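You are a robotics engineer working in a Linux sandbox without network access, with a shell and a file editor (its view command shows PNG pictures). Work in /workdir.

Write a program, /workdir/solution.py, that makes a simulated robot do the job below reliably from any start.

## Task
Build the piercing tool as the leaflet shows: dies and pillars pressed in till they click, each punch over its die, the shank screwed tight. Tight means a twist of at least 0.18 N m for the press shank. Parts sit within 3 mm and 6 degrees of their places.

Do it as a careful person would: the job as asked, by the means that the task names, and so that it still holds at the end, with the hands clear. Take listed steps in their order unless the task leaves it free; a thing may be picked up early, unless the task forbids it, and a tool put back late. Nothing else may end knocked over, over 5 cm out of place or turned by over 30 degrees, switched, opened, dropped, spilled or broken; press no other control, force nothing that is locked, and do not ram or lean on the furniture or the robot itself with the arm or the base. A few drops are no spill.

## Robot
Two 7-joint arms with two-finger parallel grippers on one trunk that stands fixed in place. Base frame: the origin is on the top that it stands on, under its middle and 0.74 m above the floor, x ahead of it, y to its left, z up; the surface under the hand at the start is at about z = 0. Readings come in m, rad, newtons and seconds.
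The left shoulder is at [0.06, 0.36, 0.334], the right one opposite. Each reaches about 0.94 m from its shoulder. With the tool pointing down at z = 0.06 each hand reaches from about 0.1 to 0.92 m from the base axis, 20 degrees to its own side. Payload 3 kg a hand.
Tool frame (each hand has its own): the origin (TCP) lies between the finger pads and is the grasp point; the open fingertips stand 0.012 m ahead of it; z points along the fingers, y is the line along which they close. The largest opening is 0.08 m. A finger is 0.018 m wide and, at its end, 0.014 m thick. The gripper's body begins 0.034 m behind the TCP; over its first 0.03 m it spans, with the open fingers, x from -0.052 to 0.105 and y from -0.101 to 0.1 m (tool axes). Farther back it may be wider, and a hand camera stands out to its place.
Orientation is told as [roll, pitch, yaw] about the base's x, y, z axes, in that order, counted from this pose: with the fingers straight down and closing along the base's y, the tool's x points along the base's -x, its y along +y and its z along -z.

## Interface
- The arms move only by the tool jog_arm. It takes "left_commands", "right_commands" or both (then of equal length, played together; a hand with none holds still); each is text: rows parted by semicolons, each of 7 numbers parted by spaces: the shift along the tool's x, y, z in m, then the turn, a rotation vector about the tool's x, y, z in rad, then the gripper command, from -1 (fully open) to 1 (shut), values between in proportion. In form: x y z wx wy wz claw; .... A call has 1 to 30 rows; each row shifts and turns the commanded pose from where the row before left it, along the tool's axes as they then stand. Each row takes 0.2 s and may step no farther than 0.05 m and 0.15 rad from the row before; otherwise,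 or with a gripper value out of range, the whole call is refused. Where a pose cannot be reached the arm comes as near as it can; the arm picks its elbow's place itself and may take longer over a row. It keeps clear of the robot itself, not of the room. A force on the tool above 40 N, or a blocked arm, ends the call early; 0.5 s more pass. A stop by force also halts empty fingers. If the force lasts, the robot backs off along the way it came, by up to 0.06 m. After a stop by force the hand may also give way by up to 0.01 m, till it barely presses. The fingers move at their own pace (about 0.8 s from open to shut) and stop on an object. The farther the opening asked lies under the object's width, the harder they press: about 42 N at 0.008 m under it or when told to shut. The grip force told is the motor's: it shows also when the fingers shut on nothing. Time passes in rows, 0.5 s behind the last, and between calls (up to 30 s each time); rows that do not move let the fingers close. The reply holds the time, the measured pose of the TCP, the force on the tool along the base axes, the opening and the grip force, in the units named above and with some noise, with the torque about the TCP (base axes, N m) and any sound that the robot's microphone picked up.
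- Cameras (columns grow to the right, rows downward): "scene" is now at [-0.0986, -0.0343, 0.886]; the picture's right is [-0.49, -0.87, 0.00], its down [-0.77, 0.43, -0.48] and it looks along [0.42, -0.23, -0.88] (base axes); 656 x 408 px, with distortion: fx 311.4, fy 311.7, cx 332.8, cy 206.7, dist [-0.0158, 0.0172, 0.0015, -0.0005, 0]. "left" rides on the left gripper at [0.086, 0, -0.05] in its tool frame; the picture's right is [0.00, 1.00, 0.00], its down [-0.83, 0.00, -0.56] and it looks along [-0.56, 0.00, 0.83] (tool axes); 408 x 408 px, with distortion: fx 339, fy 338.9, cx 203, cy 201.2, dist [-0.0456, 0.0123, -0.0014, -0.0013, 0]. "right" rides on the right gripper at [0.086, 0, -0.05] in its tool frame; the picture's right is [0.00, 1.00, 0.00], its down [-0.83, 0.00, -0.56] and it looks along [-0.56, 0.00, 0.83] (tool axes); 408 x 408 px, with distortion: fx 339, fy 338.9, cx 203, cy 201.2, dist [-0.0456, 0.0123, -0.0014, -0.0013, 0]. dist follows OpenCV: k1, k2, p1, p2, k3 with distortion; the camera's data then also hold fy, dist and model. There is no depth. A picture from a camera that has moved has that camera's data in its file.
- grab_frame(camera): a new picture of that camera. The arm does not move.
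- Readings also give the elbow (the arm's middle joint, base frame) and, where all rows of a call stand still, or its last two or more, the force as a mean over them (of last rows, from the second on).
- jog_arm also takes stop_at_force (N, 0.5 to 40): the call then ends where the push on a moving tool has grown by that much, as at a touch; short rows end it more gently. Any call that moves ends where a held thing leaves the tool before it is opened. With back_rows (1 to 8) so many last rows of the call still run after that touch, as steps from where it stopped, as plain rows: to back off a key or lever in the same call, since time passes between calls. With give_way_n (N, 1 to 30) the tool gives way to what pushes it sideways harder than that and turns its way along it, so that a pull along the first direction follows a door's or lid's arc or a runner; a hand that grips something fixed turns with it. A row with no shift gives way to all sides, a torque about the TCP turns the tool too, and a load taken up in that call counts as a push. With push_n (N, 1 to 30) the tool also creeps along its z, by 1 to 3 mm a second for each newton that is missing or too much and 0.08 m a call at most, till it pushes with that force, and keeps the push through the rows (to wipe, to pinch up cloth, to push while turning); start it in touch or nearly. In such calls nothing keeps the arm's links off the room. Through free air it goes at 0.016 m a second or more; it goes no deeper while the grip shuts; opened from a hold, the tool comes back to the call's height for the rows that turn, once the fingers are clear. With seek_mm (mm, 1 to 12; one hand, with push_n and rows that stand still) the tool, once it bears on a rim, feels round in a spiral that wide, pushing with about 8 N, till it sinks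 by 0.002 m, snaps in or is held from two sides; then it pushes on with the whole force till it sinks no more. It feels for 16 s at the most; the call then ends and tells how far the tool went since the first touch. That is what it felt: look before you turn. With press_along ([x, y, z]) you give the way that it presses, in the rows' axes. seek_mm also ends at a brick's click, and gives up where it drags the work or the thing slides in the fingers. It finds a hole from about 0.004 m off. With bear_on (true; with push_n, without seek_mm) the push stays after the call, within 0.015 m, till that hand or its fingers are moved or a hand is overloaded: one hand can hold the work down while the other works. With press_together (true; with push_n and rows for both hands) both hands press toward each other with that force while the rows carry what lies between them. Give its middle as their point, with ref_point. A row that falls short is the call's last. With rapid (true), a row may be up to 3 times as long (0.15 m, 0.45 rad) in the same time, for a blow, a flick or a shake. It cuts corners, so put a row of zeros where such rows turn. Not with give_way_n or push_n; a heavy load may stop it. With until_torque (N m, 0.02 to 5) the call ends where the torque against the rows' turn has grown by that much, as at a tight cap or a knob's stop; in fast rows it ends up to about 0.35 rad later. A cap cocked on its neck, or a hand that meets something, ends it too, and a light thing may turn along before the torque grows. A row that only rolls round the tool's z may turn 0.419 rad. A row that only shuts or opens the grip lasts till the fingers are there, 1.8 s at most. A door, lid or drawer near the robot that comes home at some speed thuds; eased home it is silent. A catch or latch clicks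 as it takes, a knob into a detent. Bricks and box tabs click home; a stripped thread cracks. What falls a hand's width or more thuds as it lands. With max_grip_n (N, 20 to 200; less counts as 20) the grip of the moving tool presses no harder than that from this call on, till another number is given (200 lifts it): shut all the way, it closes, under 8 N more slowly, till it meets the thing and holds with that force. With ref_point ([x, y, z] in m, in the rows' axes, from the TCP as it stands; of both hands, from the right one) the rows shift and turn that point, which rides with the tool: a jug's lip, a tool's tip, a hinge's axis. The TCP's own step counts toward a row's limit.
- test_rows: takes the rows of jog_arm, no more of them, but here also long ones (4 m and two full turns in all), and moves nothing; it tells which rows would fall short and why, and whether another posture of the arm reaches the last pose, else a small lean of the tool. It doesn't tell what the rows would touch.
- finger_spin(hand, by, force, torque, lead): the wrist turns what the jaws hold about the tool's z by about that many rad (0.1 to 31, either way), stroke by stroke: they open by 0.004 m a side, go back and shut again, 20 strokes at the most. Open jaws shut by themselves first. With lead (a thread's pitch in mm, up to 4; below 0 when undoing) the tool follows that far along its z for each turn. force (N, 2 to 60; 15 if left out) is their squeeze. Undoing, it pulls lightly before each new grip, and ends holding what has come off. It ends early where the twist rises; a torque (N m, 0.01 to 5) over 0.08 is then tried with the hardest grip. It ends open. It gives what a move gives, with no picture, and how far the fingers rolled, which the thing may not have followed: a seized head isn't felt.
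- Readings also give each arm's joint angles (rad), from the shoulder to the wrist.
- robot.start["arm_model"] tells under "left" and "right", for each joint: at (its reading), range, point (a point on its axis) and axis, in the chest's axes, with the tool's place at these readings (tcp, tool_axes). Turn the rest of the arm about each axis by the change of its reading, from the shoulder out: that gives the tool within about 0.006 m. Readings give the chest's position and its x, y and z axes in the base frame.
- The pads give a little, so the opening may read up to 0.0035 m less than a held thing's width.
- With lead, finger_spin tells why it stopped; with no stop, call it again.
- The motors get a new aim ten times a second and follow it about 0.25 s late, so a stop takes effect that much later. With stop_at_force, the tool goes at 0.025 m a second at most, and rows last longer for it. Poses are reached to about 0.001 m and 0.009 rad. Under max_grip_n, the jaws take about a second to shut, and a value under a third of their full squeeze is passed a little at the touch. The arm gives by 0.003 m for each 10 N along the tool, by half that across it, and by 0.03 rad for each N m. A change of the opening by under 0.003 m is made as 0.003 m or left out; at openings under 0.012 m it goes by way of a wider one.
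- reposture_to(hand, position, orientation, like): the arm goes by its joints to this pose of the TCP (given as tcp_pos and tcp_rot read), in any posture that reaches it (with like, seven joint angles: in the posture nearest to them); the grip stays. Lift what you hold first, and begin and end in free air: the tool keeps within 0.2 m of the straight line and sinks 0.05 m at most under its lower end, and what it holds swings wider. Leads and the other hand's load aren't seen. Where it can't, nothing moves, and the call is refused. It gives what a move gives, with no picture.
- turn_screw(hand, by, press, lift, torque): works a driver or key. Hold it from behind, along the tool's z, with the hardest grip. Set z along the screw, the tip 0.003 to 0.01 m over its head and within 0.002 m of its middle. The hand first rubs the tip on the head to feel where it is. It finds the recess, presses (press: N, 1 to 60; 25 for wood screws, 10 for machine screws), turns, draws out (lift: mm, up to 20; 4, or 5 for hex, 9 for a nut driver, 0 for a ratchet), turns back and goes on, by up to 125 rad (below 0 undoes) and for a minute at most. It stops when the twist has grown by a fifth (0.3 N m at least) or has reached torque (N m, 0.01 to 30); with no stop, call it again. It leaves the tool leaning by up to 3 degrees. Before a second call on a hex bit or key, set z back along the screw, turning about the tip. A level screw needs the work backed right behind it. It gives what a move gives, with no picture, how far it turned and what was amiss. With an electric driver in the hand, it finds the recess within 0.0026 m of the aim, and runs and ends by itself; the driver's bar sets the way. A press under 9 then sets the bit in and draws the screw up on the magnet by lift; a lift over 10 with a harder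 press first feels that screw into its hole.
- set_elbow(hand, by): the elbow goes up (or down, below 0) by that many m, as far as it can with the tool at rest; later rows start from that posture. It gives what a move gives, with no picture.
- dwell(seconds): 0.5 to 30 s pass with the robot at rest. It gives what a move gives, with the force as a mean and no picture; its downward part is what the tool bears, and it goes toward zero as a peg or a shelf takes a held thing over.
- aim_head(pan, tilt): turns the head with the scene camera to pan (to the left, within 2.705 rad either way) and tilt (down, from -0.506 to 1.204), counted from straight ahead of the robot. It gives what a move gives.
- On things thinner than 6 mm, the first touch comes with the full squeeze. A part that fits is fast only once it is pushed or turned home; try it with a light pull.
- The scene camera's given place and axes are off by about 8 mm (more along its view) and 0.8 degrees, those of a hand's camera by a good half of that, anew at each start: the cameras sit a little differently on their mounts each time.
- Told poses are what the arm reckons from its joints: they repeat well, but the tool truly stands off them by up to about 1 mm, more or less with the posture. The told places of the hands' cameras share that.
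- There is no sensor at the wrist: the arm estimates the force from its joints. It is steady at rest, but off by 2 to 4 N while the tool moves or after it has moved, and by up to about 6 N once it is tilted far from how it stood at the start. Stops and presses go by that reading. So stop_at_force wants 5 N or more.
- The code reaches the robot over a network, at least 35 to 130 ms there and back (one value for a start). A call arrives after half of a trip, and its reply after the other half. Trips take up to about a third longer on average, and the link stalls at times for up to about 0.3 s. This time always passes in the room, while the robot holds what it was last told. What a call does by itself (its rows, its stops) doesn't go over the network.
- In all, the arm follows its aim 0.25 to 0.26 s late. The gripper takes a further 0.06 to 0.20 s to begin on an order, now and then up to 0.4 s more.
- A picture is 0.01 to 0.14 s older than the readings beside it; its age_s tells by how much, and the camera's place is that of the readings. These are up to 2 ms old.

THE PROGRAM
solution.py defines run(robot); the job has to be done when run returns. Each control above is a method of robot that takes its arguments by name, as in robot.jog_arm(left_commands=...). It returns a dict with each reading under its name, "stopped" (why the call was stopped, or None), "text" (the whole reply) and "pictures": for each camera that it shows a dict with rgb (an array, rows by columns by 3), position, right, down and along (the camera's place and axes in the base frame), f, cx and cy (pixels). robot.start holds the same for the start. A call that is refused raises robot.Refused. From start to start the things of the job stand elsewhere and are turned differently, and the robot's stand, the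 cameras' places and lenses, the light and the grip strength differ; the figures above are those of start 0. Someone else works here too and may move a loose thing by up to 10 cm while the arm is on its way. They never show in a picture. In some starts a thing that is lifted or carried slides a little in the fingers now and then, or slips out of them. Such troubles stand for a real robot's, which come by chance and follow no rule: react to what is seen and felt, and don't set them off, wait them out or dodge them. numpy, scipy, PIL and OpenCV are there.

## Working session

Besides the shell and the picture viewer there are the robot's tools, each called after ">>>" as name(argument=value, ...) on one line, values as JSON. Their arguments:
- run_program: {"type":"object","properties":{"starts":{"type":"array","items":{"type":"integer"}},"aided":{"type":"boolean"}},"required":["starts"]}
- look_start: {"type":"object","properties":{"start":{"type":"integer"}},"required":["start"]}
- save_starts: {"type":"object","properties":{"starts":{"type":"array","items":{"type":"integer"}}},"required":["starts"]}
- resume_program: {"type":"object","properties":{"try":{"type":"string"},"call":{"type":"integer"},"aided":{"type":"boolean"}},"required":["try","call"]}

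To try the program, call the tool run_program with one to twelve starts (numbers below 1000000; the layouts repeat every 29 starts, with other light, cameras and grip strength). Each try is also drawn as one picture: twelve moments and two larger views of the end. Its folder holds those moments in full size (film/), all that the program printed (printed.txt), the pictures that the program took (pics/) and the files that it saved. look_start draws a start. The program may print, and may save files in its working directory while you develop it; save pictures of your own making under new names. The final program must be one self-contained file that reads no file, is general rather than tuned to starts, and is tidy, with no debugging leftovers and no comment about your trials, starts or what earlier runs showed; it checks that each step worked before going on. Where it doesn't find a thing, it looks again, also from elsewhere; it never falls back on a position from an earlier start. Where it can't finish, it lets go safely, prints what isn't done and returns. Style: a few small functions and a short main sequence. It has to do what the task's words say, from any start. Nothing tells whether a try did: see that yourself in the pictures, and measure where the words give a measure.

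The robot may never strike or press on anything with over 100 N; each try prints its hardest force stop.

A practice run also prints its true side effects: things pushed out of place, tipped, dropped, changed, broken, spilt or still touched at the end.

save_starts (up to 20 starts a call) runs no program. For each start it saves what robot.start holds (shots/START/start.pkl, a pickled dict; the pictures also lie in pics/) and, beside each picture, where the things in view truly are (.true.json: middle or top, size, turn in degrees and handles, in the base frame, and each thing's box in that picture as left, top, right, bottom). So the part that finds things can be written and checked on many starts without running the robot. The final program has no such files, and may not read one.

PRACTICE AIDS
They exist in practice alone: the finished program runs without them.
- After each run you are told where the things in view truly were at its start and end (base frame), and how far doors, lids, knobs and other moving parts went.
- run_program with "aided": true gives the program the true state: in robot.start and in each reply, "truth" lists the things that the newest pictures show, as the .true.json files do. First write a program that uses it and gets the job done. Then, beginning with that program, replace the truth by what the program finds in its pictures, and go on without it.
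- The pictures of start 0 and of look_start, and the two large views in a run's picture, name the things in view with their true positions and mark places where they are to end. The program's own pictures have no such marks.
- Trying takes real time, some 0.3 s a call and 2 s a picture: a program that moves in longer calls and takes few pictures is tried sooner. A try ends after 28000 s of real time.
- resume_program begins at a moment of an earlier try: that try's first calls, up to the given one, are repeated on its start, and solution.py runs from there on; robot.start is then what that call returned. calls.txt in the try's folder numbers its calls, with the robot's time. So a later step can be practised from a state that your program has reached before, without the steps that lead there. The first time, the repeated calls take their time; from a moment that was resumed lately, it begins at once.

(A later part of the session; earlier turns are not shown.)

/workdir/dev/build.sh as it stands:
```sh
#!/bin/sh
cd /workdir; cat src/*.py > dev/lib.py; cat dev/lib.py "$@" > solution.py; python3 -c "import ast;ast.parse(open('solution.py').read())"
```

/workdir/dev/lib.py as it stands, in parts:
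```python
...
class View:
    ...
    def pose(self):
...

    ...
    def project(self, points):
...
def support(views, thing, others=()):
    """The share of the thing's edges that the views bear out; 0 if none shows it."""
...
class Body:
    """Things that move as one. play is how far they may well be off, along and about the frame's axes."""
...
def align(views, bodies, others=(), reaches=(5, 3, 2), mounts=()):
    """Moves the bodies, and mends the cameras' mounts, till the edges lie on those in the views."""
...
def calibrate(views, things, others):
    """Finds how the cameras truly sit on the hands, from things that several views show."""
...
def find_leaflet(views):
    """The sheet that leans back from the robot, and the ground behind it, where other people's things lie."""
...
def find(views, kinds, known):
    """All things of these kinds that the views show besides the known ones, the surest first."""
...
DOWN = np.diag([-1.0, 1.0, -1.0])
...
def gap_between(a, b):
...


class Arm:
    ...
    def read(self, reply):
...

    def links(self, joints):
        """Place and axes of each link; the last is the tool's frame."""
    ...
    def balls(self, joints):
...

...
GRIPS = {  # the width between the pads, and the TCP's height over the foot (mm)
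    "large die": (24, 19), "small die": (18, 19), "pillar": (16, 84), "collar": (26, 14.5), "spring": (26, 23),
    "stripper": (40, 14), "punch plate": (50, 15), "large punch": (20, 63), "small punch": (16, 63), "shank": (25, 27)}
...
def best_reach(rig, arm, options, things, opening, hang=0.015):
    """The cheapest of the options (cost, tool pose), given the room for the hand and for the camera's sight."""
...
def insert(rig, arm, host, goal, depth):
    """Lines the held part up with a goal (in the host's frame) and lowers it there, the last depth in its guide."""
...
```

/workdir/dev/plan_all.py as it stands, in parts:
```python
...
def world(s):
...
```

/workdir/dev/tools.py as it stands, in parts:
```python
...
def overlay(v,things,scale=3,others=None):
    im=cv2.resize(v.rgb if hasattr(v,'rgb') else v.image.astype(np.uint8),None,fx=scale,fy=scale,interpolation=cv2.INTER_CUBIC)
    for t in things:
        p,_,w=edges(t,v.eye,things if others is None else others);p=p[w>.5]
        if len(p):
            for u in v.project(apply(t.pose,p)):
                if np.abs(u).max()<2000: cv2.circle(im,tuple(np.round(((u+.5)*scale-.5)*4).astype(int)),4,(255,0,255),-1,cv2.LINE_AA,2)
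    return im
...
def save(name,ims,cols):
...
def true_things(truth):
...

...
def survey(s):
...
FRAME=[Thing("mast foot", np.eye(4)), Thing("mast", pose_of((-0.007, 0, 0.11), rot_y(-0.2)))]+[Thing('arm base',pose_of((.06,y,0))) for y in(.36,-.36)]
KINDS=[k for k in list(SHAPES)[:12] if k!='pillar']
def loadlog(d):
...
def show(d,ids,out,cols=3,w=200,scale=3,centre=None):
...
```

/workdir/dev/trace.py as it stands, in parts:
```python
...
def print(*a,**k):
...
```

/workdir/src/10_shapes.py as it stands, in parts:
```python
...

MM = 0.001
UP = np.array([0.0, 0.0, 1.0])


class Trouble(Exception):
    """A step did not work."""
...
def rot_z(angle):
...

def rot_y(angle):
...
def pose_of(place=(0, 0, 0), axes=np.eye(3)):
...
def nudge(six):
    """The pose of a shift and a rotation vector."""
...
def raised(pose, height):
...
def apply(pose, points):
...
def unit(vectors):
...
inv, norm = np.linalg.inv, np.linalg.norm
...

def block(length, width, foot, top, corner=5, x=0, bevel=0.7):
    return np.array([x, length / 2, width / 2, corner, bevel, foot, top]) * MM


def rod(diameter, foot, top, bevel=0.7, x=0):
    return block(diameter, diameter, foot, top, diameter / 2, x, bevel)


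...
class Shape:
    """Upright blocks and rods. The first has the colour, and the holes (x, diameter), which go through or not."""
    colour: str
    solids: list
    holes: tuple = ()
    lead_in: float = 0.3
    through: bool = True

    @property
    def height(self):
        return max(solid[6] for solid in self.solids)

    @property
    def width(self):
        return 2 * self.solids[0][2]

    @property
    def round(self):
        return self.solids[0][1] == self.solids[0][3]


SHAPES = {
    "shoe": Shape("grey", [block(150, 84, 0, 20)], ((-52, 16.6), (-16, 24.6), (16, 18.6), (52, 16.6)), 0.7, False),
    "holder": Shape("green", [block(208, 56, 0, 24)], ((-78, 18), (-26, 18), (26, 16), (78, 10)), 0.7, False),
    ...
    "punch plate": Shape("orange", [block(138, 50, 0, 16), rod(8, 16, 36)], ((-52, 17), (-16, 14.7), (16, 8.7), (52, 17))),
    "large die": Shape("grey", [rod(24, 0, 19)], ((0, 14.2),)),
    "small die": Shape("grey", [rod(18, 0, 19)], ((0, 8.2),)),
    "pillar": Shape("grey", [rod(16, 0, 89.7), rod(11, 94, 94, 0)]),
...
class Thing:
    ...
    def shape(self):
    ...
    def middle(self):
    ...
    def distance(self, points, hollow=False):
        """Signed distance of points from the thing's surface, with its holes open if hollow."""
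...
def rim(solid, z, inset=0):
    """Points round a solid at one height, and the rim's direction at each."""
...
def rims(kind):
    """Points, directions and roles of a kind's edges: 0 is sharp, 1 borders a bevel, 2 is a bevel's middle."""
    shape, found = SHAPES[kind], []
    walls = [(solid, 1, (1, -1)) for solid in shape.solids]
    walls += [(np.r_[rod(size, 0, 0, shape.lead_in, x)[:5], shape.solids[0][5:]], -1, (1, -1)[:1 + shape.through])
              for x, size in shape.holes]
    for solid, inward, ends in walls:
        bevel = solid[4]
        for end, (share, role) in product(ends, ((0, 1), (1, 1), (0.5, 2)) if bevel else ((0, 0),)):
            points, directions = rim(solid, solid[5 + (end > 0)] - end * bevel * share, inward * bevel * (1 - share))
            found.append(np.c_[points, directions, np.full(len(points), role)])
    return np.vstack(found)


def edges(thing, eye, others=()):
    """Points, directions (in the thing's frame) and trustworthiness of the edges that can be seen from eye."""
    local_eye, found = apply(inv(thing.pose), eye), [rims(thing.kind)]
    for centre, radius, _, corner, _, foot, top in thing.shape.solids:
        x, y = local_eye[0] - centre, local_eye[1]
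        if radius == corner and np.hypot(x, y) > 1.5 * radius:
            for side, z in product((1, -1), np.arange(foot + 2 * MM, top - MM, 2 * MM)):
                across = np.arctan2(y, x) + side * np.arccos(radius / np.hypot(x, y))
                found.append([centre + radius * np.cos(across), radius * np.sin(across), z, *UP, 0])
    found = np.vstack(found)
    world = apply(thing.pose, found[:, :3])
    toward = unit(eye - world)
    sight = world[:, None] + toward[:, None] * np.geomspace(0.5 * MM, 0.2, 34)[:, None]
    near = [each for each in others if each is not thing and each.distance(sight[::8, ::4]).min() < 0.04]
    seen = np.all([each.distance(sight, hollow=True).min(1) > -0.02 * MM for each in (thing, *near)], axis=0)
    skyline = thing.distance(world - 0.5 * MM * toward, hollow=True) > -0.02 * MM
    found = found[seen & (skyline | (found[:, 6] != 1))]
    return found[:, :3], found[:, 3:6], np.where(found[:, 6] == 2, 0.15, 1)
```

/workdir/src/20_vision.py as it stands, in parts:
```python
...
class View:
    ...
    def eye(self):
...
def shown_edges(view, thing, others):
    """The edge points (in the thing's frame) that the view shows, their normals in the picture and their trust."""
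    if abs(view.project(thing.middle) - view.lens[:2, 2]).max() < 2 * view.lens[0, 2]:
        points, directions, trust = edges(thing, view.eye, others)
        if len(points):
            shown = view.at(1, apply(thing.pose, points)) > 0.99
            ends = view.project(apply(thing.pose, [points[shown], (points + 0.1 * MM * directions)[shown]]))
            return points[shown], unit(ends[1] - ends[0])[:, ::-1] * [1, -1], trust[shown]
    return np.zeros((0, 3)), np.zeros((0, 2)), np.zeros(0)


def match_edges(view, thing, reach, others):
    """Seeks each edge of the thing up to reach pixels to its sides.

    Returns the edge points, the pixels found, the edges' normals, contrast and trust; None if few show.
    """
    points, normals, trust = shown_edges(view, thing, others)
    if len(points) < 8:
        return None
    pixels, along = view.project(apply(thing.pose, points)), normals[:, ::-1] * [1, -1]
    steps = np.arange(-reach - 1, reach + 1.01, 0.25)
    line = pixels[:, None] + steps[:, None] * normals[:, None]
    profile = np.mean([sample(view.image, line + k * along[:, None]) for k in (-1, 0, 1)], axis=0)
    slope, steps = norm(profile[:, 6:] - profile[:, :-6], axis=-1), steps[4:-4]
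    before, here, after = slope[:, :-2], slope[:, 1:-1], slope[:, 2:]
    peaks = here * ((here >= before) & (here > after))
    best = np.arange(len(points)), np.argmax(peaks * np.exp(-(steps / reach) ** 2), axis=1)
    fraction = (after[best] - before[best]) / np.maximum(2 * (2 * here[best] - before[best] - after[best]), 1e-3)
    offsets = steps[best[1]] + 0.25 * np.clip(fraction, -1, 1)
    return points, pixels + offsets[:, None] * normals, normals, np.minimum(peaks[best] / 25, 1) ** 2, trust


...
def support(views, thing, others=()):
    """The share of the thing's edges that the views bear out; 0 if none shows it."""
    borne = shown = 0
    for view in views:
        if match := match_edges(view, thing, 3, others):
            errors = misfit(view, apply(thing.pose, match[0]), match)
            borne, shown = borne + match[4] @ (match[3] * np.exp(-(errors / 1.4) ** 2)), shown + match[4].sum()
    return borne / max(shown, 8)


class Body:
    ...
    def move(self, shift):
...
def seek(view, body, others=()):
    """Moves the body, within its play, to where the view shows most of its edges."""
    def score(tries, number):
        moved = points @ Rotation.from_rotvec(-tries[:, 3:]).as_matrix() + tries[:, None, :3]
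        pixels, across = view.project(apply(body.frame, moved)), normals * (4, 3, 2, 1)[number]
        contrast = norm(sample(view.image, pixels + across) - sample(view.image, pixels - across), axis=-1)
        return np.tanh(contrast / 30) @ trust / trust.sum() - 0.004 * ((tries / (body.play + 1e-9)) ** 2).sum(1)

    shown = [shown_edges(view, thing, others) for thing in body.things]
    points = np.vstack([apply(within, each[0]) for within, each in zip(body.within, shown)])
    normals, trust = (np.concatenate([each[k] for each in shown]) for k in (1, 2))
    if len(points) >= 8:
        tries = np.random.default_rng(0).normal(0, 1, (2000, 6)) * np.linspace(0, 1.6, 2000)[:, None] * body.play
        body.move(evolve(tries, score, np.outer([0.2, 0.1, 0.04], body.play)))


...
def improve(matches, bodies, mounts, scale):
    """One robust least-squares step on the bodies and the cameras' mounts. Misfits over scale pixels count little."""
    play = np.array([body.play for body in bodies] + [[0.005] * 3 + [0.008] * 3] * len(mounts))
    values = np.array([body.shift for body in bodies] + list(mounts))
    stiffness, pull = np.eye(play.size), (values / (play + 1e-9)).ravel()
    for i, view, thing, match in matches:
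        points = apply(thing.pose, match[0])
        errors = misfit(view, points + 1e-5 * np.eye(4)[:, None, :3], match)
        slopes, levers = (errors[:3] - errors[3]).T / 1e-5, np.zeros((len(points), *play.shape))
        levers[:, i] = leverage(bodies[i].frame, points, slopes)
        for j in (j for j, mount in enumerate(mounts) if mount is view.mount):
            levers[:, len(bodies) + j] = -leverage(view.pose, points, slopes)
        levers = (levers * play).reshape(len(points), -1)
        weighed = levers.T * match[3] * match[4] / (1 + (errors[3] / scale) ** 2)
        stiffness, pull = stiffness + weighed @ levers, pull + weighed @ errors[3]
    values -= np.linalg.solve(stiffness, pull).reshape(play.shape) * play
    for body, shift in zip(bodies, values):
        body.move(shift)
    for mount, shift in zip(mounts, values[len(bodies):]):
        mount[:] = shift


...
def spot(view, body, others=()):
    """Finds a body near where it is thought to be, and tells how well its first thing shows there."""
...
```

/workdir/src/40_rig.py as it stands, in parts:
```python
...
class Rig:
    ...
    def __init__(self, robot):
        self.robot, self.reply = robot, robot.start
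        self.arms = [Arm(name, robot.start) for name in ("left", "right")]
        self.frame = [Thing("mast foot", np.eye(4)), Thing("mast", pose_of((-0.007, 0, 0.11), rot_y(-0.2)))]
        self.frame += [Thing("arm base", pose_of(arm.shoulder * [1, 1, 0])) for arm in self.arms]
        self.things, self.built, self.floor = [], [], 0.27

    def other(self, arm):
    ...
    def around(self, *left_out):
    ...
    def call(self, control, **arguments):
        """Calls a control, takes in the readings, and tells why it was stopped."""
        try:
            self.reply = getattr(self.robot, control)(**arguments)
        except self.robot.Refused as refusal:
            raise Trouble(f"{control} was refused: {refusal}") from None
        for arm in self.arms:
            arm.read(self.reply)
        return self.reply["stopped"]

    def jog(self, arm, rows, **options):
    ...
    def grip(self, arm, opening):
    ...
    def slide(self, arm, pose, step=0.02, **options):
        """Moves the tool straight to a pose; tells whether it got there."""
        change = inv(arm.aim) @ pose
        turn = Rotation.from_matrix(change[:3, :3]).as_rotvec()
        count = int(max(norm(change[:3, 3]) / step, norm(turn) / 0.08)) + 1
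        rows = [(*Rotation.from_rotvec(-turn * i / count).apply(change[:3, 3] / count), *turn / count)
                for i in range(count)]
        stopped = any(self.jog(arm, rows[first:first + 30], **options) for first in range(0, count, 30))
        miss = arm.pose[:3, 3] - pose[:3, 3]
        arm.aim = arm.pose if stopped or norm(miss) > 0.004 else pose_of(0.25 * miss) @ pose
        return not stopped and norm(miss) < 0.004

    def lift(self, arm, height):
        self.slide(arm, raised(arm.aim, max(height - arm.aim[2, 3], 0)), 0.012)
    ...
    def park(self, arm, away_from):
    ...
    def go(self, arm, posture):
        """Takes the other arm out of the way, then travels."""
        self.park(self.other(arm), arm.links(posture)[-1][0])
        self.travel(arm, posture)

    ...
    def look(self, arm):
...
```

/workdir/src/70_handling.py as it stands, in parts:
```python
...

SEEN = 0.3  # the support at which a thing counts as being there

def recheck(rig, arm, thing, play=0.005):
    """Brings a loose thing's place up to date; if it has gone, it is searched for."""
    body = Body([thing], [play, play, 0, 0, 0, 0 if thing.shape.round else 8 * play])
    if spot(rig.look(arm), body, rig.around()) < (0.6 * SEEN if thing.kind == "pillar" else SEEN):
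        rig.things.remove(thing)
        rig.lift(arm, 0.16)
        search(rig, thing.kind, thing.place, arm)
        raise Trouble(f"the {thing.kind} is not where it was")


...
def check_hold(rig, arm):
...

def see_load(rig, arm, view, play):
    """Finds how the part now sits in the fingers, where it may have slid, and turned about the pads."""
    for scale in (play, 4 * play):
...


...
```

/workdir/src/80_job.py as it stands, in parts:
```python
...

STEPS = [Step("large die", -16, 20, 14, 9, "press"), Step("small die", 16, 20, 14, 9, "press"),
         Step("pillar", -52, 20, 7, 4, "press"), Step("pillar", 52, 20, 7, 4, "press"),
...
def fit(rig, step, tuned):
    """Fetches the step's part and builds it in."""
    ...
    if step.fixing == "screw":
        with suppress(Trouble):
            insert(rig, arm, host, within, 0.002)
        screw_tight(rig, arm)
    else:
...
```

View /workdir/tmp/o.png

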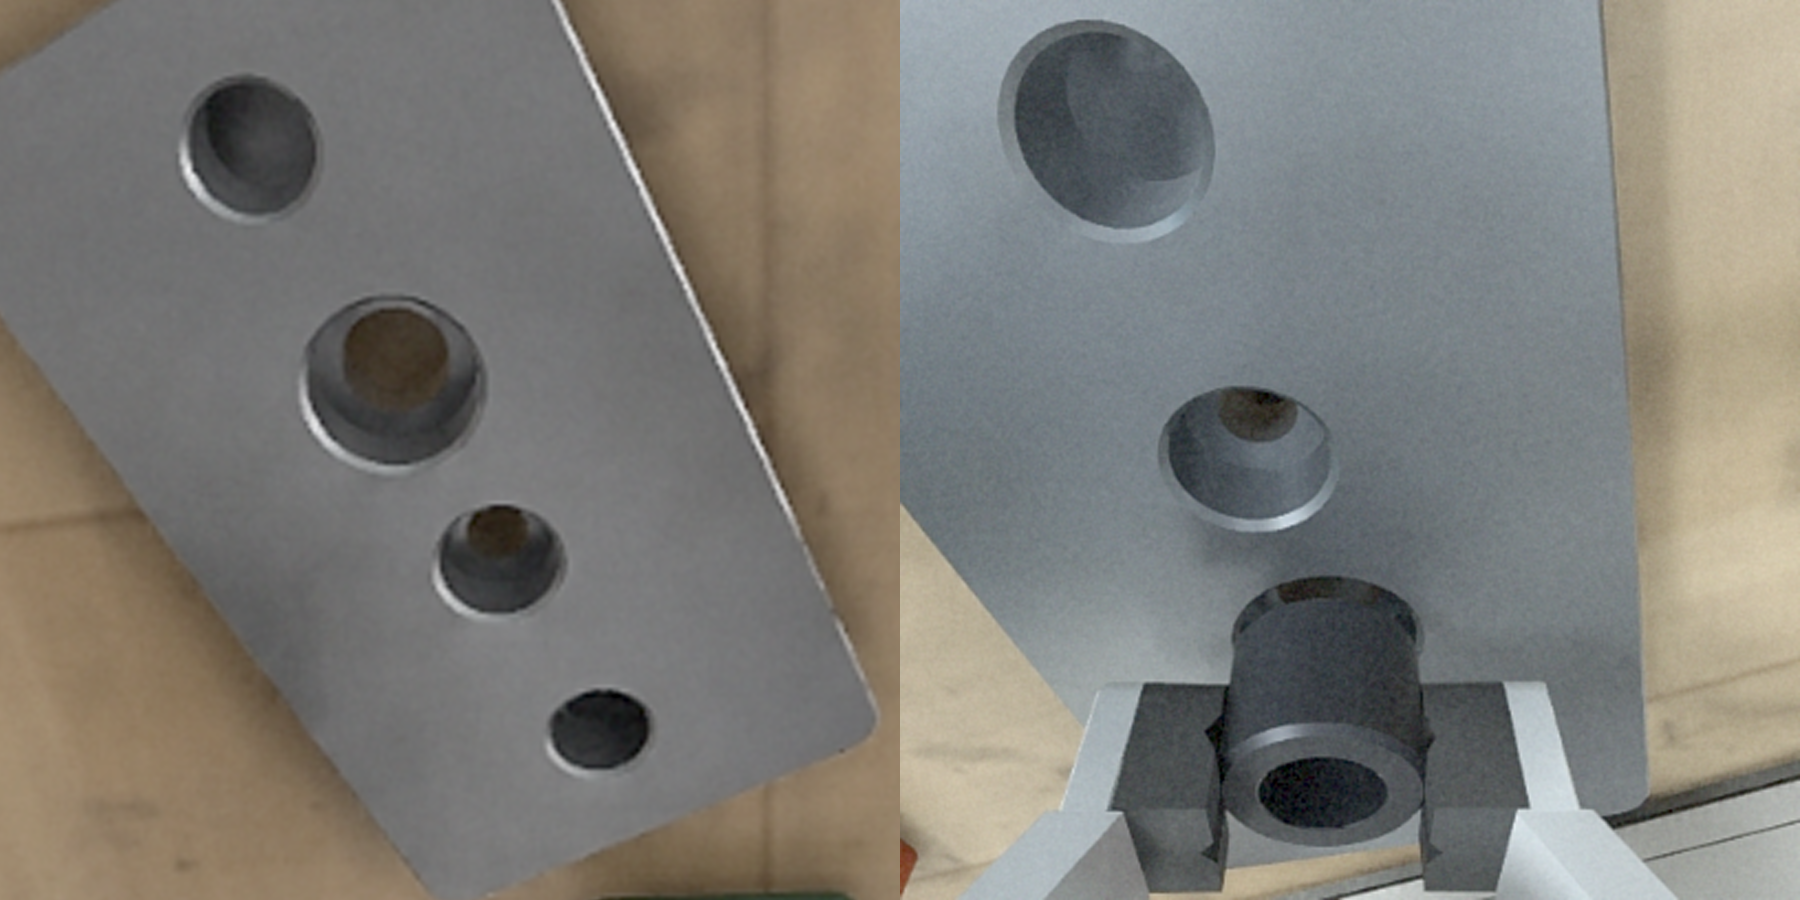

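```bash
cd /workdir && cat > tmp/a5.py <<'E'
import sys;sys.path.insert(0,'/workdir/dev')
from tools import *
def rect(v,pose,x,z,half=14,res=16):
    g=np.mgrid[-half:half:1/res,-half:half:1/res].transpose(2,1,0)*MM
    P=np.dstack([g[...,0]+x*MM,g[...,1],np.full(g.shape[:2],z*MM)])
    u=v.project(apply(pose,P)).astype(np.float32)
    im=cv2.remap(v.rgb,u,None,cv2.INTER_CUBIC).astype(float);im=np.clip((im-im.min())/(np.percentile(im,98)-im.min()),0,1)*255
    im=im.astype(np.uint8).copy();c=half*res
    for k in range(-half,half+1):
        cv2.line(im,(c+k*res,c-(3 if k%5 else 9)),(c+k*res,c+(3 if k%5 else 9)),(255,0,0),1);cv2.line(im,(c-(3 if k%5 else 9),c+k*res),(c+(3 if k%5 else 9),c+k*res),(255,0,0),1)
    return im
if __name__=='__main__':
  e=loadlog('010_start8')[21];s=e['S'][1];e2=loadlog('010_start8')[20];s2=e2['S'][1]
  save('tmp/o.png',[rect(e['v'],s.pose,52,20),rect(e['v'],s.pose,16,20),rect(e2['v'],s2.pose,52,20),rect(e2['v'],s2.pose,16,20)],4)
E
python3 tmp/a5.py
```

```text
(no output)
```

View /workdir/tmp/o.png

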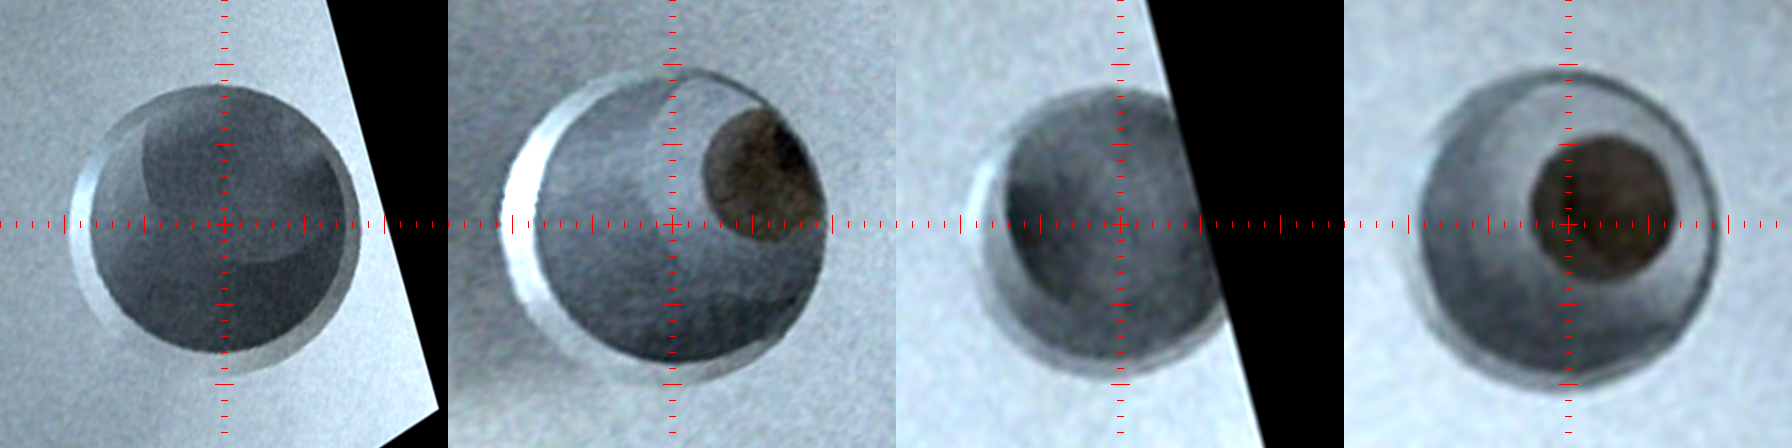

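```bash
cd /workdir && python3 - <<'E'
s=open('src/10_shapes.py').read()
s=s.replace('''    """Points, directions and roles of a kind's edges: 0 is sharp, 1 borders a bevel, 2 is a bevel's middle."""''','''    """Points and directions of a kind's edges, and whether they border a bevel."""''')
s=s.replace('''        for end, (share, role) in product(ends, ((0, 1), (1, 1), (0.5, 2)) if bevel else ((0, 0),)):
            points, directions = rim(solid, solid[5 + (end > 0)] - end * bevel * share, inward * bevel * (1 - share))
            found.append(np.c_[points, directions, np.full(len(points), role)])''','''        for end, drop in product(ends, {0, bevel}):
            points, directions = rim(solid, solid[5 + (end > 0)] - end * drop, inward * (bevel - drop))
            found.append(np.c_[points, directions, np.full(len(points), bevel > 0)])''')
s=s.replace('''    found = found[seen & (skyline | (found[:, 6] != 1))]
    return found[:, :3], found[:, 3:6], np.where(found[:, 6] == 2, 0.15, 1)''','''    return found[seen, :3], found[seen, 3:6], np.where(skyline | (found[:, 6] == 0), 1, CREASE)[seen]''')
s=s.replace("x=0, bevel=0.7)","x=0, bevel=1)").replace("bevel=0.7, x=0","bevel=1, x=0")
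s=s.replace("((-52, 16.6), (-16, 24.6), (16, 18.6), (52, 16.6)), 0.7, False)","((-52, 16.25), (-16, 24.3), (16, 18.3), (52, 16.25)), 1, False)")
s=s.replace("((0, 14.2),)","((0, 14.4),), 0").replace("((0, 8.2),)","((0, 8.4),), 0").replace("lead_in: float = 0.3","lead_in: float = 1")
s=s.replace("MM = 0.001\n","MM = 0.001\nCREASE = 0.3\n")
open('src/10_shapes.py','w').write(s)
E
sh dev/build.sh; cat > tmp/a6.py <<'E'
import sys;sys.path.insert(0,'/workdir/dev')
from tools import *
from a5 import rect
for cr in (.1,.3,.6):
  lib.CREASE=cr;print('crease',cr);ims=[]
  for d in('010_start1','010_start8','010_start17'):
    L=loadlog(d);shoe=Thing('shoe',[t for t in L[18]['T'] if t.kind=='shoe'][0].pose.copy());m=L[18]['mount'].copy();m0=m.copy()
    for e in L[12:]:
        if e['h']==L[12]['h']: e['v'].mount=m
    calibrate([e['v'] for e in L[12:18]],[shoe],[]);out=[]
    for e in L[12:18]+L[20:22]+L[24:26]:
        if e['h']!=L[12]['h']: continue
        t=Thing('shoe',shoe.pose.copy());b=Body([t],[.002,.002,.002,0,0,.02]);o=[x for x in e['S'] if 'die' in x.kind];align([e['v']],[b],o,(3,2,2));out.append(np.r_[b.shift[:3]*1e3,support([e['v']],t,o)])
        if e is L[21] or e is L[20]: ims.append(rect(e['v'],t.pose,16,20))
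    print(d,((m-m0)*1e3).round(1));print(np.array(out).T.round(2))
  if cr==.3: save('tmp/o.png',ims,6)
E
python3 tmp/a6.py
```

```text
crease 0.1
010_start1 [ 0.1 -0.1  0.3  0.2 -0.5 -0. ]
[[ 0.   -0.34 -0.11  0.11 -0.27 -0.11  0.22  0.08 -0.92 -0.38]
 [-0.01  0.2   0.84  0.08  0.03 -0.53 -0.25 -0.26  0.01  0.18]
 [ 0.19 -1.13  0.02  0.45 -0.39  0.92  0.66  0.58  1.25  0.19]
 [ 0.66  0.75  0.64  0.64  0.74  0.61  0.64  0.65  0.75  0.57]]
010_start8 [ 0.   0.   0.5  0.6 -0.2 -0. ]
[[ 0.37 -0.    0.08 -0.41  0.1  -0.09  0.74  0.01]
 [-0.5  -0.2  -0.04  0.4   0.44  0.13 -0.21  0.29]
 [-0.31 -0.93  0.09  0.93  1.03  0.05  1.15  1.15]
 [ 0.71  0.68  0.77  0.73  0.68  0.66  0.7   0.63]]
010_start17 [-0.  -0.1  0.4  0.2  0.1 -0. ]
[[ 0.12  0.13 -0.29 -0.69  0.02  0.04 -0.18 -0.16  0.25 -0.08]
 [-0.07  0.42  0.05  0.09  0.06 -0.1  -0.02 -0.27  0.18 -0.31]
 [-0.55 -1.21  0.34  0.88  0.08  0.19 -0.15  0.58  0.57  0.73]
 [ 0.81  0.66  0.74  0.68  0.65  0.71  0.73  0.71  0.69  0.75]]
crease 0.3
010_start1 [ 0.1 -0.2  0.5 -0.2 -0.4 -0.1]
[[ 0.   -0.42 -0.07  0.1  -0.33 -0.1   0.09  0.05 -0.81 -0.36]
 [ 0.    0.23  0.7   0.07  0.01 -0.45 -0.24 -0.22  0.07  0.19]
 [ 0.2  -1.17 -0.1   0.39 -0.44  0.76  0.64  0.32  1.01 -0.03]
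 [ 0.65  0.73  0.65  0.61  0.71  0.6   0.62  0.65  0.71  0.58]]
010_start8 [ 0.1 -0.1  0.7  1.  -0.  -0.1]
[[ 0.28  0.04  0.16 -0.29 -0.07 -0.12  0.36 -0.11]
 [-0.41 -0.21 -0.12  0.28  0.28  0.11 -0.09  0.17]
 [-0.48 -0.79 -0.21  0.59  0.61  0.04  0.44  0.92]
 [ 0.71  0.69  0.75  0.7   0.67  0.66  0.67  0.58]]
010_start17 [-0.  -0.2  0.5  0.1  0.2 -0. ]
[[ 0.07  0.11 -0.17 -0.46 -0.    0.09 -0.19 -0.14  0.14 -0.06]
 [-0.06  0.41  0.07  0.05  0.08 -0.08 -0.04 -0.27  0.17 -0.27]
 [-0.55 -1.17  0.21  0.62 -0.01  0.29 -0.17  0.38  0.39  0.57]
 [ 0.79  0.66  0.71  0.65  0.65  0.69  0.71  0.7   0.67  0.72]]
crease 0.6
010_start1 [ 0.1 -0.4  0.7 -0.6 -0.3 -0.2]
[[-0.01 -0.48 -0.04  0.1  -0.35 -0.09  0.01  0.03 -0.11 -0.3 ]
 [ 0.04  0.26  0.54  0.04  0.   -0.39 -0.21 -0.16  0.38  0.19]
 [ 0.16 -1.17 -0.17  0.36 -0.51  0.65  0.62  0.05  0.2  -0.26]
 [ 0.65  0.72  0.65  0.6   0.68  0.59  0.61  0.66  0.69  0.58]]
010_start8 [ 0.  -0.2  0.9  1.   0.4 -0.5]
[[ 0.24  0.06  0.3  -0.18 -0.18 -0.1  -0.02 -0.29]
 [-0.37 -0.2  -0.2   0.2   0.18  0.08  0.06  0.14]
 [-0.56 -0.69 -0.35  0.35  0.34  0.05 -0.15  0.61]
 [ 0.72  0.7   0.76  0.7   0.67  0.66  0.68  0.56]]
010_start17 [-0.1 -0.3  0.7 -0.   0.3 -0.1]
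[[ 0.03  0.09 -0.06 -0.32 -0.    0.13 -0.18 -0.13  0.09 -0.05]
 [-0.05  0.4   0.08  0.02  0.07 -0.05 -0.07 -0.23  0.17 -0.23]
 [-0.52 -1.06  0.07  0.48 -0.02  0.34 -0.15  0.2   0.29  0.42]
 [ 0.77  0.66  0.7   0.64  0.64  0.67  0.69  0.69  0.66  0.69]]
```

```bash
cd /workdir && sed -i 's/for cr in (.1,.3,.6):/for cr in (1,):/' tmp/a6.py && python3 tmp/a6.py; cat > dev/test_find.py <<'E'
from tools import *
for s in map(int,sys.argv[2:]):
    lib.CREASE=float(sys.argv[1]);t0=time.time()
    V,M,tr=survey(s);T=true_things(tr);F=FRAME+find_leaflet(V)
    calibrate(V,find(V,["shoe","punch plate","holder"],F),F)
    out=[]
    for t in find(V,KINDS,F):
        d=min([norm((t.place-u.place)[:2])+(not t.shape.round and t.pose[:3,0]@u.pose[:3,0]<0)*.1 for u in T if u.kind==t.kind]+[9])
        out.append('%s %.2f/%.1f'%(t.kind,t.score,d*1e3))
    print(s,'%.0fs'%(time.time()-t0),*out,sep=', ',flush=True)
E
cd dev; (python3 test_find.py 1 0 2 7 13 16 47 > ../tmp/f1.txt &  python3 test_find.py .6 0 2 7 13 16 47 > ../tmp/f6.txt; wait); cat ../tmp/f1.txt; echo; cat ../tmp/f6.txt
```

```text
crease 1
010_start1 [ 0.  -0.5  0.9 -0.7  0.  -0.3]
[[ 0.   -0.54 -0.01  0.1  -0.33 -0.1  -0.01  0.05  0.04 -0.2 ]
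 [ 0.08  0.3   0.4  -0.02 -0.   -0.36 -0.1  -0.05  0.45  0.16]
 [ 0.15 -1.19 -0.25  0.29 -0.47  0.6   0.5  -0.21 -0.01 -0.45]
 [ 0.64  0.71  0.66  0.59  0.66  0.58  0.61  0.67  0.68  0.58]]
010_start8 [-0.1 -0.2  1.   1.2  1.  -1.1]
[[ 0.22  0.11  0.35 -0.15 -0.21 -0.09 -0.01 -0.6 ]
 [-0.35 -0.15 -0.22  0.17  0.14  0.05  0.07  0.19]
 [-0.56 -0.49 -0.27  0.26  0.23  0.08 -0.18  0.28]
 [ 0.74  0.72  0.76  0.71  0.68  0.67  0.7   0.64]]
010_start17 [-0.1 -0.4  0.8 -0.1  0.5 -0.2]
[[ 0.01  0.07  0.01 -0.25 -0.02  0.17 -0.16 -0.13  0.06 -0.03]
 [-0.04  0.36  0.02  0.01  0.08 -0.02 -0.12 -0.22  0.17 -0.19]
 [-0.41 -0.9  -0.01  0.39 -0.05  0.41 -0.12  0.07  0.2   0.34]
 [ 0.75  0.66  0.68  0.64  0.64  0.67  0.69  0.68  0.65  0.66]]
0, 37s, shoe 0.85/1.3, large die 0.82/1.0, small die 0.79/0.3, punch plate 0.78/1.0, collar 0.77/1.4, spring 0.77/0.6, spring 0.76/1.1, holder 0.72/0.3, collar 0.67/1.2, large punch 0.67/0.4, shank 0.66/0.4, stripper 0.64/1.2, small punch 0.63/0.5
2, 38s, spring 0.74/0.3, small die 0.72/0.6, spring 0.71/0.2, large die 0.67/0.7, punch plate 0.66/0.9, shoe 0.65/0.3, small punch 0.64/0.9, shank 0.62/0.5, collar 0.62/0.6, collar 0.57/0.3, holder 0.54/1.0, stripper 0.46/0.3, large punch 0.45/0.6
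7, 37s, shoe 0.83/0.7, spring 0.82/0.5, small punch 0.82/0.3, large die 0.82/0.7, spring 0.80/0.9, punch plate 0.80/0.9, large punch 0.79/0.4, collar 0.74/0.7, small die 0.68/1.2, holder 0.65/0.6, stripper 0.65/1.0, collar 0.65/1.4, shank 0.58/0.4, stripper 0.53/392.1
13, 31s, spring 0.78/1.0, spring 0.78/0.5, punch plate 0.73/0.6, shoe 0.73/0.6, large die 0.71/0.7, small die 0.68/1.4, collar 0.66/0.3, shank 0.63/1.2, collar 0.62/0.7, stripper 0.55/0.3, holder 0.53/1.0, large punch 0.42/0.5, small punch 0.40/0.6, stripper 0.35/321.7, shank 0.31/369.0
16, 36s, shoe 0.80/1.0, small die 0.80/0.1, spring 0.80/0.5, spring 0.80/0.4, large die 0.80/0.4, punch plate 0.72/0.6, large punch 0.70/1.0, holder 0.70/0.3, collar 0.66/0.3, collar 0.64/0.7, small punch 0.64/1.0, shank 0.62/0.2, stripper 0.47/0.9, large die 0.34/912.8, shank 0.31/622.2
47, 31s, small die 0.75/0.8, punch plate 0.72/0.2, shoe 0.71/1.0, shank 0.69/0.4, spring 0.64/0.4, large die 0.63/0.6, collar 0.62/0.4, holder 0.62/1.1, spring 0.57/0.8, large punch 0.57/1.3, small punch 0.56/0.7, stripper 0.56/0.6, collar 0.51/0.6

0, 37s, shoe 0.85/1.3, large die 0.83/1.0, spring 0.82/0.7, small die 0.81/0.4, spring 0.81/1.1, collar 0.77/1.4, punch plate 0.76/1.1, holder 0.75/0.3, collar 0.68/1.2, large punch 0.67/0.3, stripper 0.63/1.2, shank 0.63/0.4, small punch 0.63/0.5
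2, 36s, spring 0.78/0.4, spring 0.75/0.3, small die 0.73/0.4, large die 0.69/0.6, punch plate 0.67/0.8, shoe 0.66/0.2, small punch 0.65/0.6, collar 0.62/0.6, shank 0.61/0.7, collar 0.57/0.1, holder 0.57/0.7, stripper 0.46/0.4, large punch 0.44/0.4
7, 36s, spring 0.86/0.6, spring 0.85/0.9, large die 0.83/0.6, shoe 0.83/0.7, small punch 0.82/0.3, large punch 0.79/0.4, punch plate 0.79/0.9, collar 0.75/0.8, small die 0.70/1.2, holder 0.68/0.7, stripper 0.66/1.0, collar 0.66/1.4, shank 0.56/0.4, stripper 0.53/492.2
13, 36s, spring 0.83/1.1, spring 0.82/0.5, shoe 0.74/0.7, punch plate 0.74/0.7, large die 0.72/0.7, small die 0.70/1.3, collar 0.67/0.2, shank 0.62/1.2, collar 0.61/0.8, holder 0.55/1.1, stripper 0.55/0.4, small punch 0.39/0.7, large punch 0.39/0.4, shank 0.33/368.8, stripper 0.32/223.8
16, 38s, spring 0.84/0.6, small die 0.83/0.2, spring 0.82/0.5, large die 0.80/0.4, shoe 0.80/1.0, punch plate 0.72/0.7, holder 0.72/0.4, large punch 0.70/1.0, collar 0.65/0.3, small punch 0.64/1.0, collar 0.64/0.7, shank 0.61/0.1, stripper 0.48/1.0, shank 0.29/622.2
47, 33s, small die 0.77/0.8, shoe 0.72/1.0, punch plate 0.71/0.3, shank 0.68/0.5, spring 0.66/0.6, large die 0.65/0.5, holder 0.63/1.2, collar 0.61/0.2, spring 0.56/0.6, stripper 0.56/0.6, small punch 0.54/0.7, large punch 0.53/1.3, collar 0.52/0.5
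```

```bash
cd /workdir && python3 - <<'E'
import re
def sub(f,*pairs):
    s=open(f).read()
    for a,b in zip(pairs[::2],pairs[1::2]):
        assert a in s,(f,a)
        s=s.replace(a,b)
    open(f,'w').write(s)
sub('src/10_shapes.py',"CREASE = 0.3\n","",
'''    """Points and directions of a kind's edges, and whether they border a bevel."""''','''    """Points and directions of a kind's edges; a bevel has two."""''',
'''            points, directions = rim(solid, solid[5 + (end > 0)] - end * drop, inward * (bevel - drop))
            found.append(np.c_[points, directions, np.full(len(points), bevel > 0)])''','''            found.append(np.hstack(rim(solid, solid[5 + (end > 0)] - end * drop, inward * (bevel - drop))))''',
'''"""Points, directions (in the thing's frame) and trustworthiness of the edges that can be seen from eye."""''','''"""Points and directions (in the thing's frame) of the edges that can be seen from eye."""''',
"z, *UP, 0])","z, *UP])",
'''    toward = unit(eye - world)
    sight = world[:, None] + toward[:, None] *''','''    sight = world[:, None] + unit(eye - world)[:, None] *''',
'''    skyline = thing.distance(world - 0.5 * MM * toward, hollow=True) > -0.02 * MM
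    return found[seen, :3], found[seen, 3:6], np.where(skyline | (found[:, 6] == 0), 1, CREASE)[seen]''','''    return found[seen, :3], found[seen, 3:]''')
sub('src/20_vision.py',
'''that the view shows, their normals in the picture and their trust."""''','''that the view shows, and their normals in the picture."""''',
"points, directions, trust = edges(","points, directions = edges(",
"[:, ::-1] * [1, -1], trust[shown]","[:, ::-1] * [1, -1]",
"np.zeros((0, 3)), np.zeros((0, 2)), np.zeros(0)","np.zeros((0, 3)), np.zeros((0, 2))",
"the edges' normals, contrast and trust;","the edges' normals and their contrast;",
"points, normals, trust = shown_edges","points, normals = shown_edges",
"** 2, trust\n","** 2\n",
"borne, shown = borne + match[4] @ (match[3] * np.exp(-(errors / 1.4) ** 2)), shown + match[4].sum()","borne, shown = borne + match[3] @ np.exp(-(errors / 1.4) ** 2), shown + len(errors)",
"np.tanh(contrast / 30) @ trust / trust.sum()","np.tanh(contrast / 30).mean(1)",
"normals, trust = (np.concatenate([each[k] for each in shown]) for k in (1, 2))","normals = np.vstack([each[1] for each in shown])",
"match[3] * match[4] /","match[3] /")
sub('dev/tools.py',"p,_,w=edges(t,v.eye,things if others is None else others);p=p[w>.5]","p,_=edges(t,v.eye,things if others is None else others)")
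sub('src/40_rig.py',
'''        """Moves the tool straight to a pose; tells whether it got there."""
        change = inv(arm.aim) @ pose
        turn = Rotation.from_matrix(change[:3, :3]).as_rotvec()
        count = int(max(norm(change[:3, 3]) / step, norm(turn) / 0.08)) + 1
        rows = [(*Rotation.from_rotvec(-turn * i / count).apply(change[:3, 3] / count), *turn / count)
                for i in range(count)]
        stopped = any(self.jog(arm, rows[first:first + 30], **options) for first in range(0, count, 30))
        miss = arm.pose[:3, 3] - pose[:3, 3]
        arm.aim = arm.pose if stopped or norm(miss) > 0.004 else pose_of(0.25 * miss) @ pose
        return not stopped and norm(miss) < 0.004
''','''        """Moves the tool straight to a pose; tells whether it got there."""
        change = inv(arm.aim) @ pose
        shift, turn = change[:3, 3], Rotation.from_matrix(change[:3, :3]).as_rotvec()
        count = int(max(norm(shift) / step, norm(turn) / 0.08)) + 1
        rows = [(*Rotation.from_rotvec(-turn * i / count).apply(shift / count), *turn / count) for i in range(count)]
        stopped = any(self.jog(arm, rows[first:first + 30], **options) for first in range(0, count, 30))
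        if stopped:
            pose = arm.aim @ nudge(np.r_[shift, turn] * (inv(arm.aim) @ arm.pose)[:3, 3].dot(shift) / shift.dot(shift))
        miss = arm.pose[:3, 3] - pose[:3, 3]
        arm.aim = arm.pose if norm(miss) > 0.004 else pose_of(0.2 * miss * (not options)) @ pose
        return not stopped and norm(miss) < 0.004
''',
'''        self.park(self.other(arm), arm.links(posture)[-1][0])
''','''        other = self.other(arm)
        swept = np.concatenate(arm.balls(np.linspace(arm.joints, posture, 12))[2:], -2)
        if gap_between(swept, np.vstack(other.balls(other.joints)[2:])).min() < 0.2:
            self.park(other, arm.links(posture)[-1][0])
''',
'''        self.things, self.built, self.floor = [], [], 0.27
''','''        self.things, self.built, self.floor, self.clicks = [], [], 0.27, 0
''',
'''        return self.reply["stopped"]
''','''        self.clicks += "snap" in str(self.reply.get("heard"))
        return self.reply["stopped"]
''')
s=open('src/70_handling.py').read()
a=s.index('def see_load');
s=s[:a]+'''def see_load(arm, view):
    """The held part as the view shows it: as it was gripped, unless it has plainly slid, or turned about the pads."""
    def fitted(slide, turn):
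        part = Thing(arm.load.kind, view.tool @ arm.load.pose)
        play = [slide, 0.0003, slide, 0.004, turn, 0.01 * (not part.shape.round)]
        return spot(view, Body([part], play, view.tool)), part

    (seen, part), slid = fitted(0.0004, 0.006), max(fitted(0.003, 0.08), fitted(0.008, 0.4), key=lambda fit: fit[0])
    if slid[0] > seen + 0.1:
        seen, part = slid
        arm.load.pose = inv(view.tool) @ part.pose
    if seen < SEEN:
        raise Trouble(f"the {part.kind} can't be made out in the fingers")
    return part


def see_host(rig, view, host, hiding, play):
    """The pose, as this view tells it, of the shoe or the plate that takes a part."""
    body = Body(rig.built if host.kind == "shoe" else [host], [play, play, 0.0005, 0, 0, 6 * play])
    if spot(view, body, rig.around() + hiding) < SEEN:
        body.move(np.zeros(6))
        raise Trouble(f"the {host.kind} is not where it was")
    pose = host.pose
    body.move(body.shift * [1, 1, 0, 0, 0, 1])
    return pose


def line_up(rig, arm, host, goal, height):
    """Brings the held part by eye to a height over a goal (in the host's frame); returns the tool's pose for the goal."""
    for _ in range(4):
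        check_hold(rig, arm)
        view = rig.look(arm)
        part = see_load(arm, view)
        tool = see_host(rig, view, host, [part], 0.004) @ goal @ inv(part.pose) @ view.tool
        if abs(raised(tool, height) - view.tool).max() < 0.01 and norm((tool - view.tool)[:2, 3]) < 0.002:
            break
        rig.slide(arm, raised(tool, height), 0.005, stop_at_force=10)
    return tool


def lower(rig, arm, tool):
    """Lowers the tool to a pose, yielding sideways to what guides the part; tells how far over it the tool stays."""
    last = np.inf
    while (left := arm.pose[2, 3] - tool[2, 3]) < last - 0.0003 and left > 0.0015:
        last = left
        if not rig.slide(arm, tool, 0.001, stop_at_force=8):
            led = pose_of((arm.pose - arm.aim)[:3, 3] * [1, 1, 0])
            rig.slide(arm, led @ arm.aim)
            tool = led @ tool
    return left


def insert(rig, arm, host, goal, depth):
    """Lowers the held part to a goal (in the host's frame), the last depth of the way in its guide."""
    for aside in np.array([(0, 0), (0, 0), (1, 0), (-1, 0), (2, 0), (-2, 0), (0, 1.2), (0, -1.2)]) * MM:
        tool = line_up(rig, arm, host, goal, depth + 0.018)
        tool = pose_of(tool[:3, :2] @ aside) @ tool
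        rig.slide(arm, raised(tool, depth + 0.003), 0.004, stop_at_force=10)
        if lower(rig, arm, tool) < max(depth - 0.006, 0.002):
            return
        rig.slide(arm, raised(arm.aim, tool[2, 3] + depth + 0.018 - arm.aim[2, 3]), 0.003)
    raise Trouble(f"the {arm.load.kind} won't go in")


def let_go(rig, arm):
    """Opens the fingers a little and raises the hand; returns the part."""
    part = Thing(arm.load.kind, arm.pose @ arm.load.pose)
    rig.grip(arm, GRIPS[part.kind][0] * MM + 0.008)
    arm.load = None
    rig.things.append(part)
    rig.slide(arm, raised(arm.aim, 0.02), 0.005)
    rig.lift(arm, max(0.145, arm.aim[2, 3] + 0.02))
    return part


def plan_touch(rig, part, point):
    """The arm and the reach for setting the shut fingertips on a point of a part's top."""
    options = [(8 * abs(slant), pose_of(point, rot_z(turn) @ rot_y(slant) @ DOWN)
                @ pose_of((0.006 * np.sign(slant), 0, -0.012)))
               for turn in TURNS for slant in (0, 0.25, -0.25, 0.5, -0.5)]
    things = [thing for thing in rig.things if thing is not part]
    arm, reach = min(((arm, best_reach(rig, arm, options, things, 0)) for arm in rig.arms),
                     key=lambda each: each[1].cost + 5 * norm(each[0].pose[:3, 3] - point))
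    if reach.posture is None:
        raise Trouble(f"no hand reaches the top of the {part.kind}")
    return arm, reach


def press_home(rig, part):
    """Presses straight down on a part with the shut fingertips, step by step harder, till it clicks."""
    arm, reach = plan_touch(rig, part, apply(part.pose, UP * part.shape.height))
    rig.grip(arm, 0)
    rig.go(arm, reach.posture)
    hover, clicks = arm.aim[2, 3], rig.clicks
    rig.slide(arm, raised(reach.tool, 0.014), 0.012)
    tare = arm.force
    if not rig.slide(arm, raised(reach.tool, -0.003), 0.001, stop_at_force=6):
        for push in np.array([2.5, 2.5, 2, 2, 2, 6, 2, 2]) * MM:
            shift = (arm.force - tare) * [1, 1, 0] * 0.0002 - UP * push
            if rig.jog(arm, [np.r_[shift @ arm.aim[:3, :3], 0, 0, 0]]) or rig.clicks > clicks:
                break
    arm.aim = arm.pose
    rig.lift(arm, hover)
    if rig.clicks == clicks:
        raise Trouble(f"the {part.kind} did not click")


def screw_tight(rig, arm):
    for _ in range(4):
        rig.call("finger_spin", hand=arm.name, by=20, force=25, torque=0.25, lead=1.25)
        print(rig.reply["text"][-700:])
    arm.aim, arm.claw = arm.pose, 0


'''
s=s.replace('(0.6 * SEEN if thing.kind == "pillar" else SEEN)','SEEN').replace("SEEN = 0.3 ","SEEN = 0.25 ")
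open('src/70_handling.py','w').write(s)
sub('src/80_job.py','''        with suppress(Trouble):
            insert(rig, arm, host, within, 0.002)
''','''        tool = line_up(rig, arm, host, within, 0.02)
        rig.slide(arm, raised(tool, 0.005), 0.004)
        lower(rig, arm, raised(tool, -0.01))
        rig.look(arm)
''','''20, 14, 9, "press"''','''20, 13, 9, "press"''')
E
sh dev/build.sh dev/trace.py
```

```text
(no output)
```

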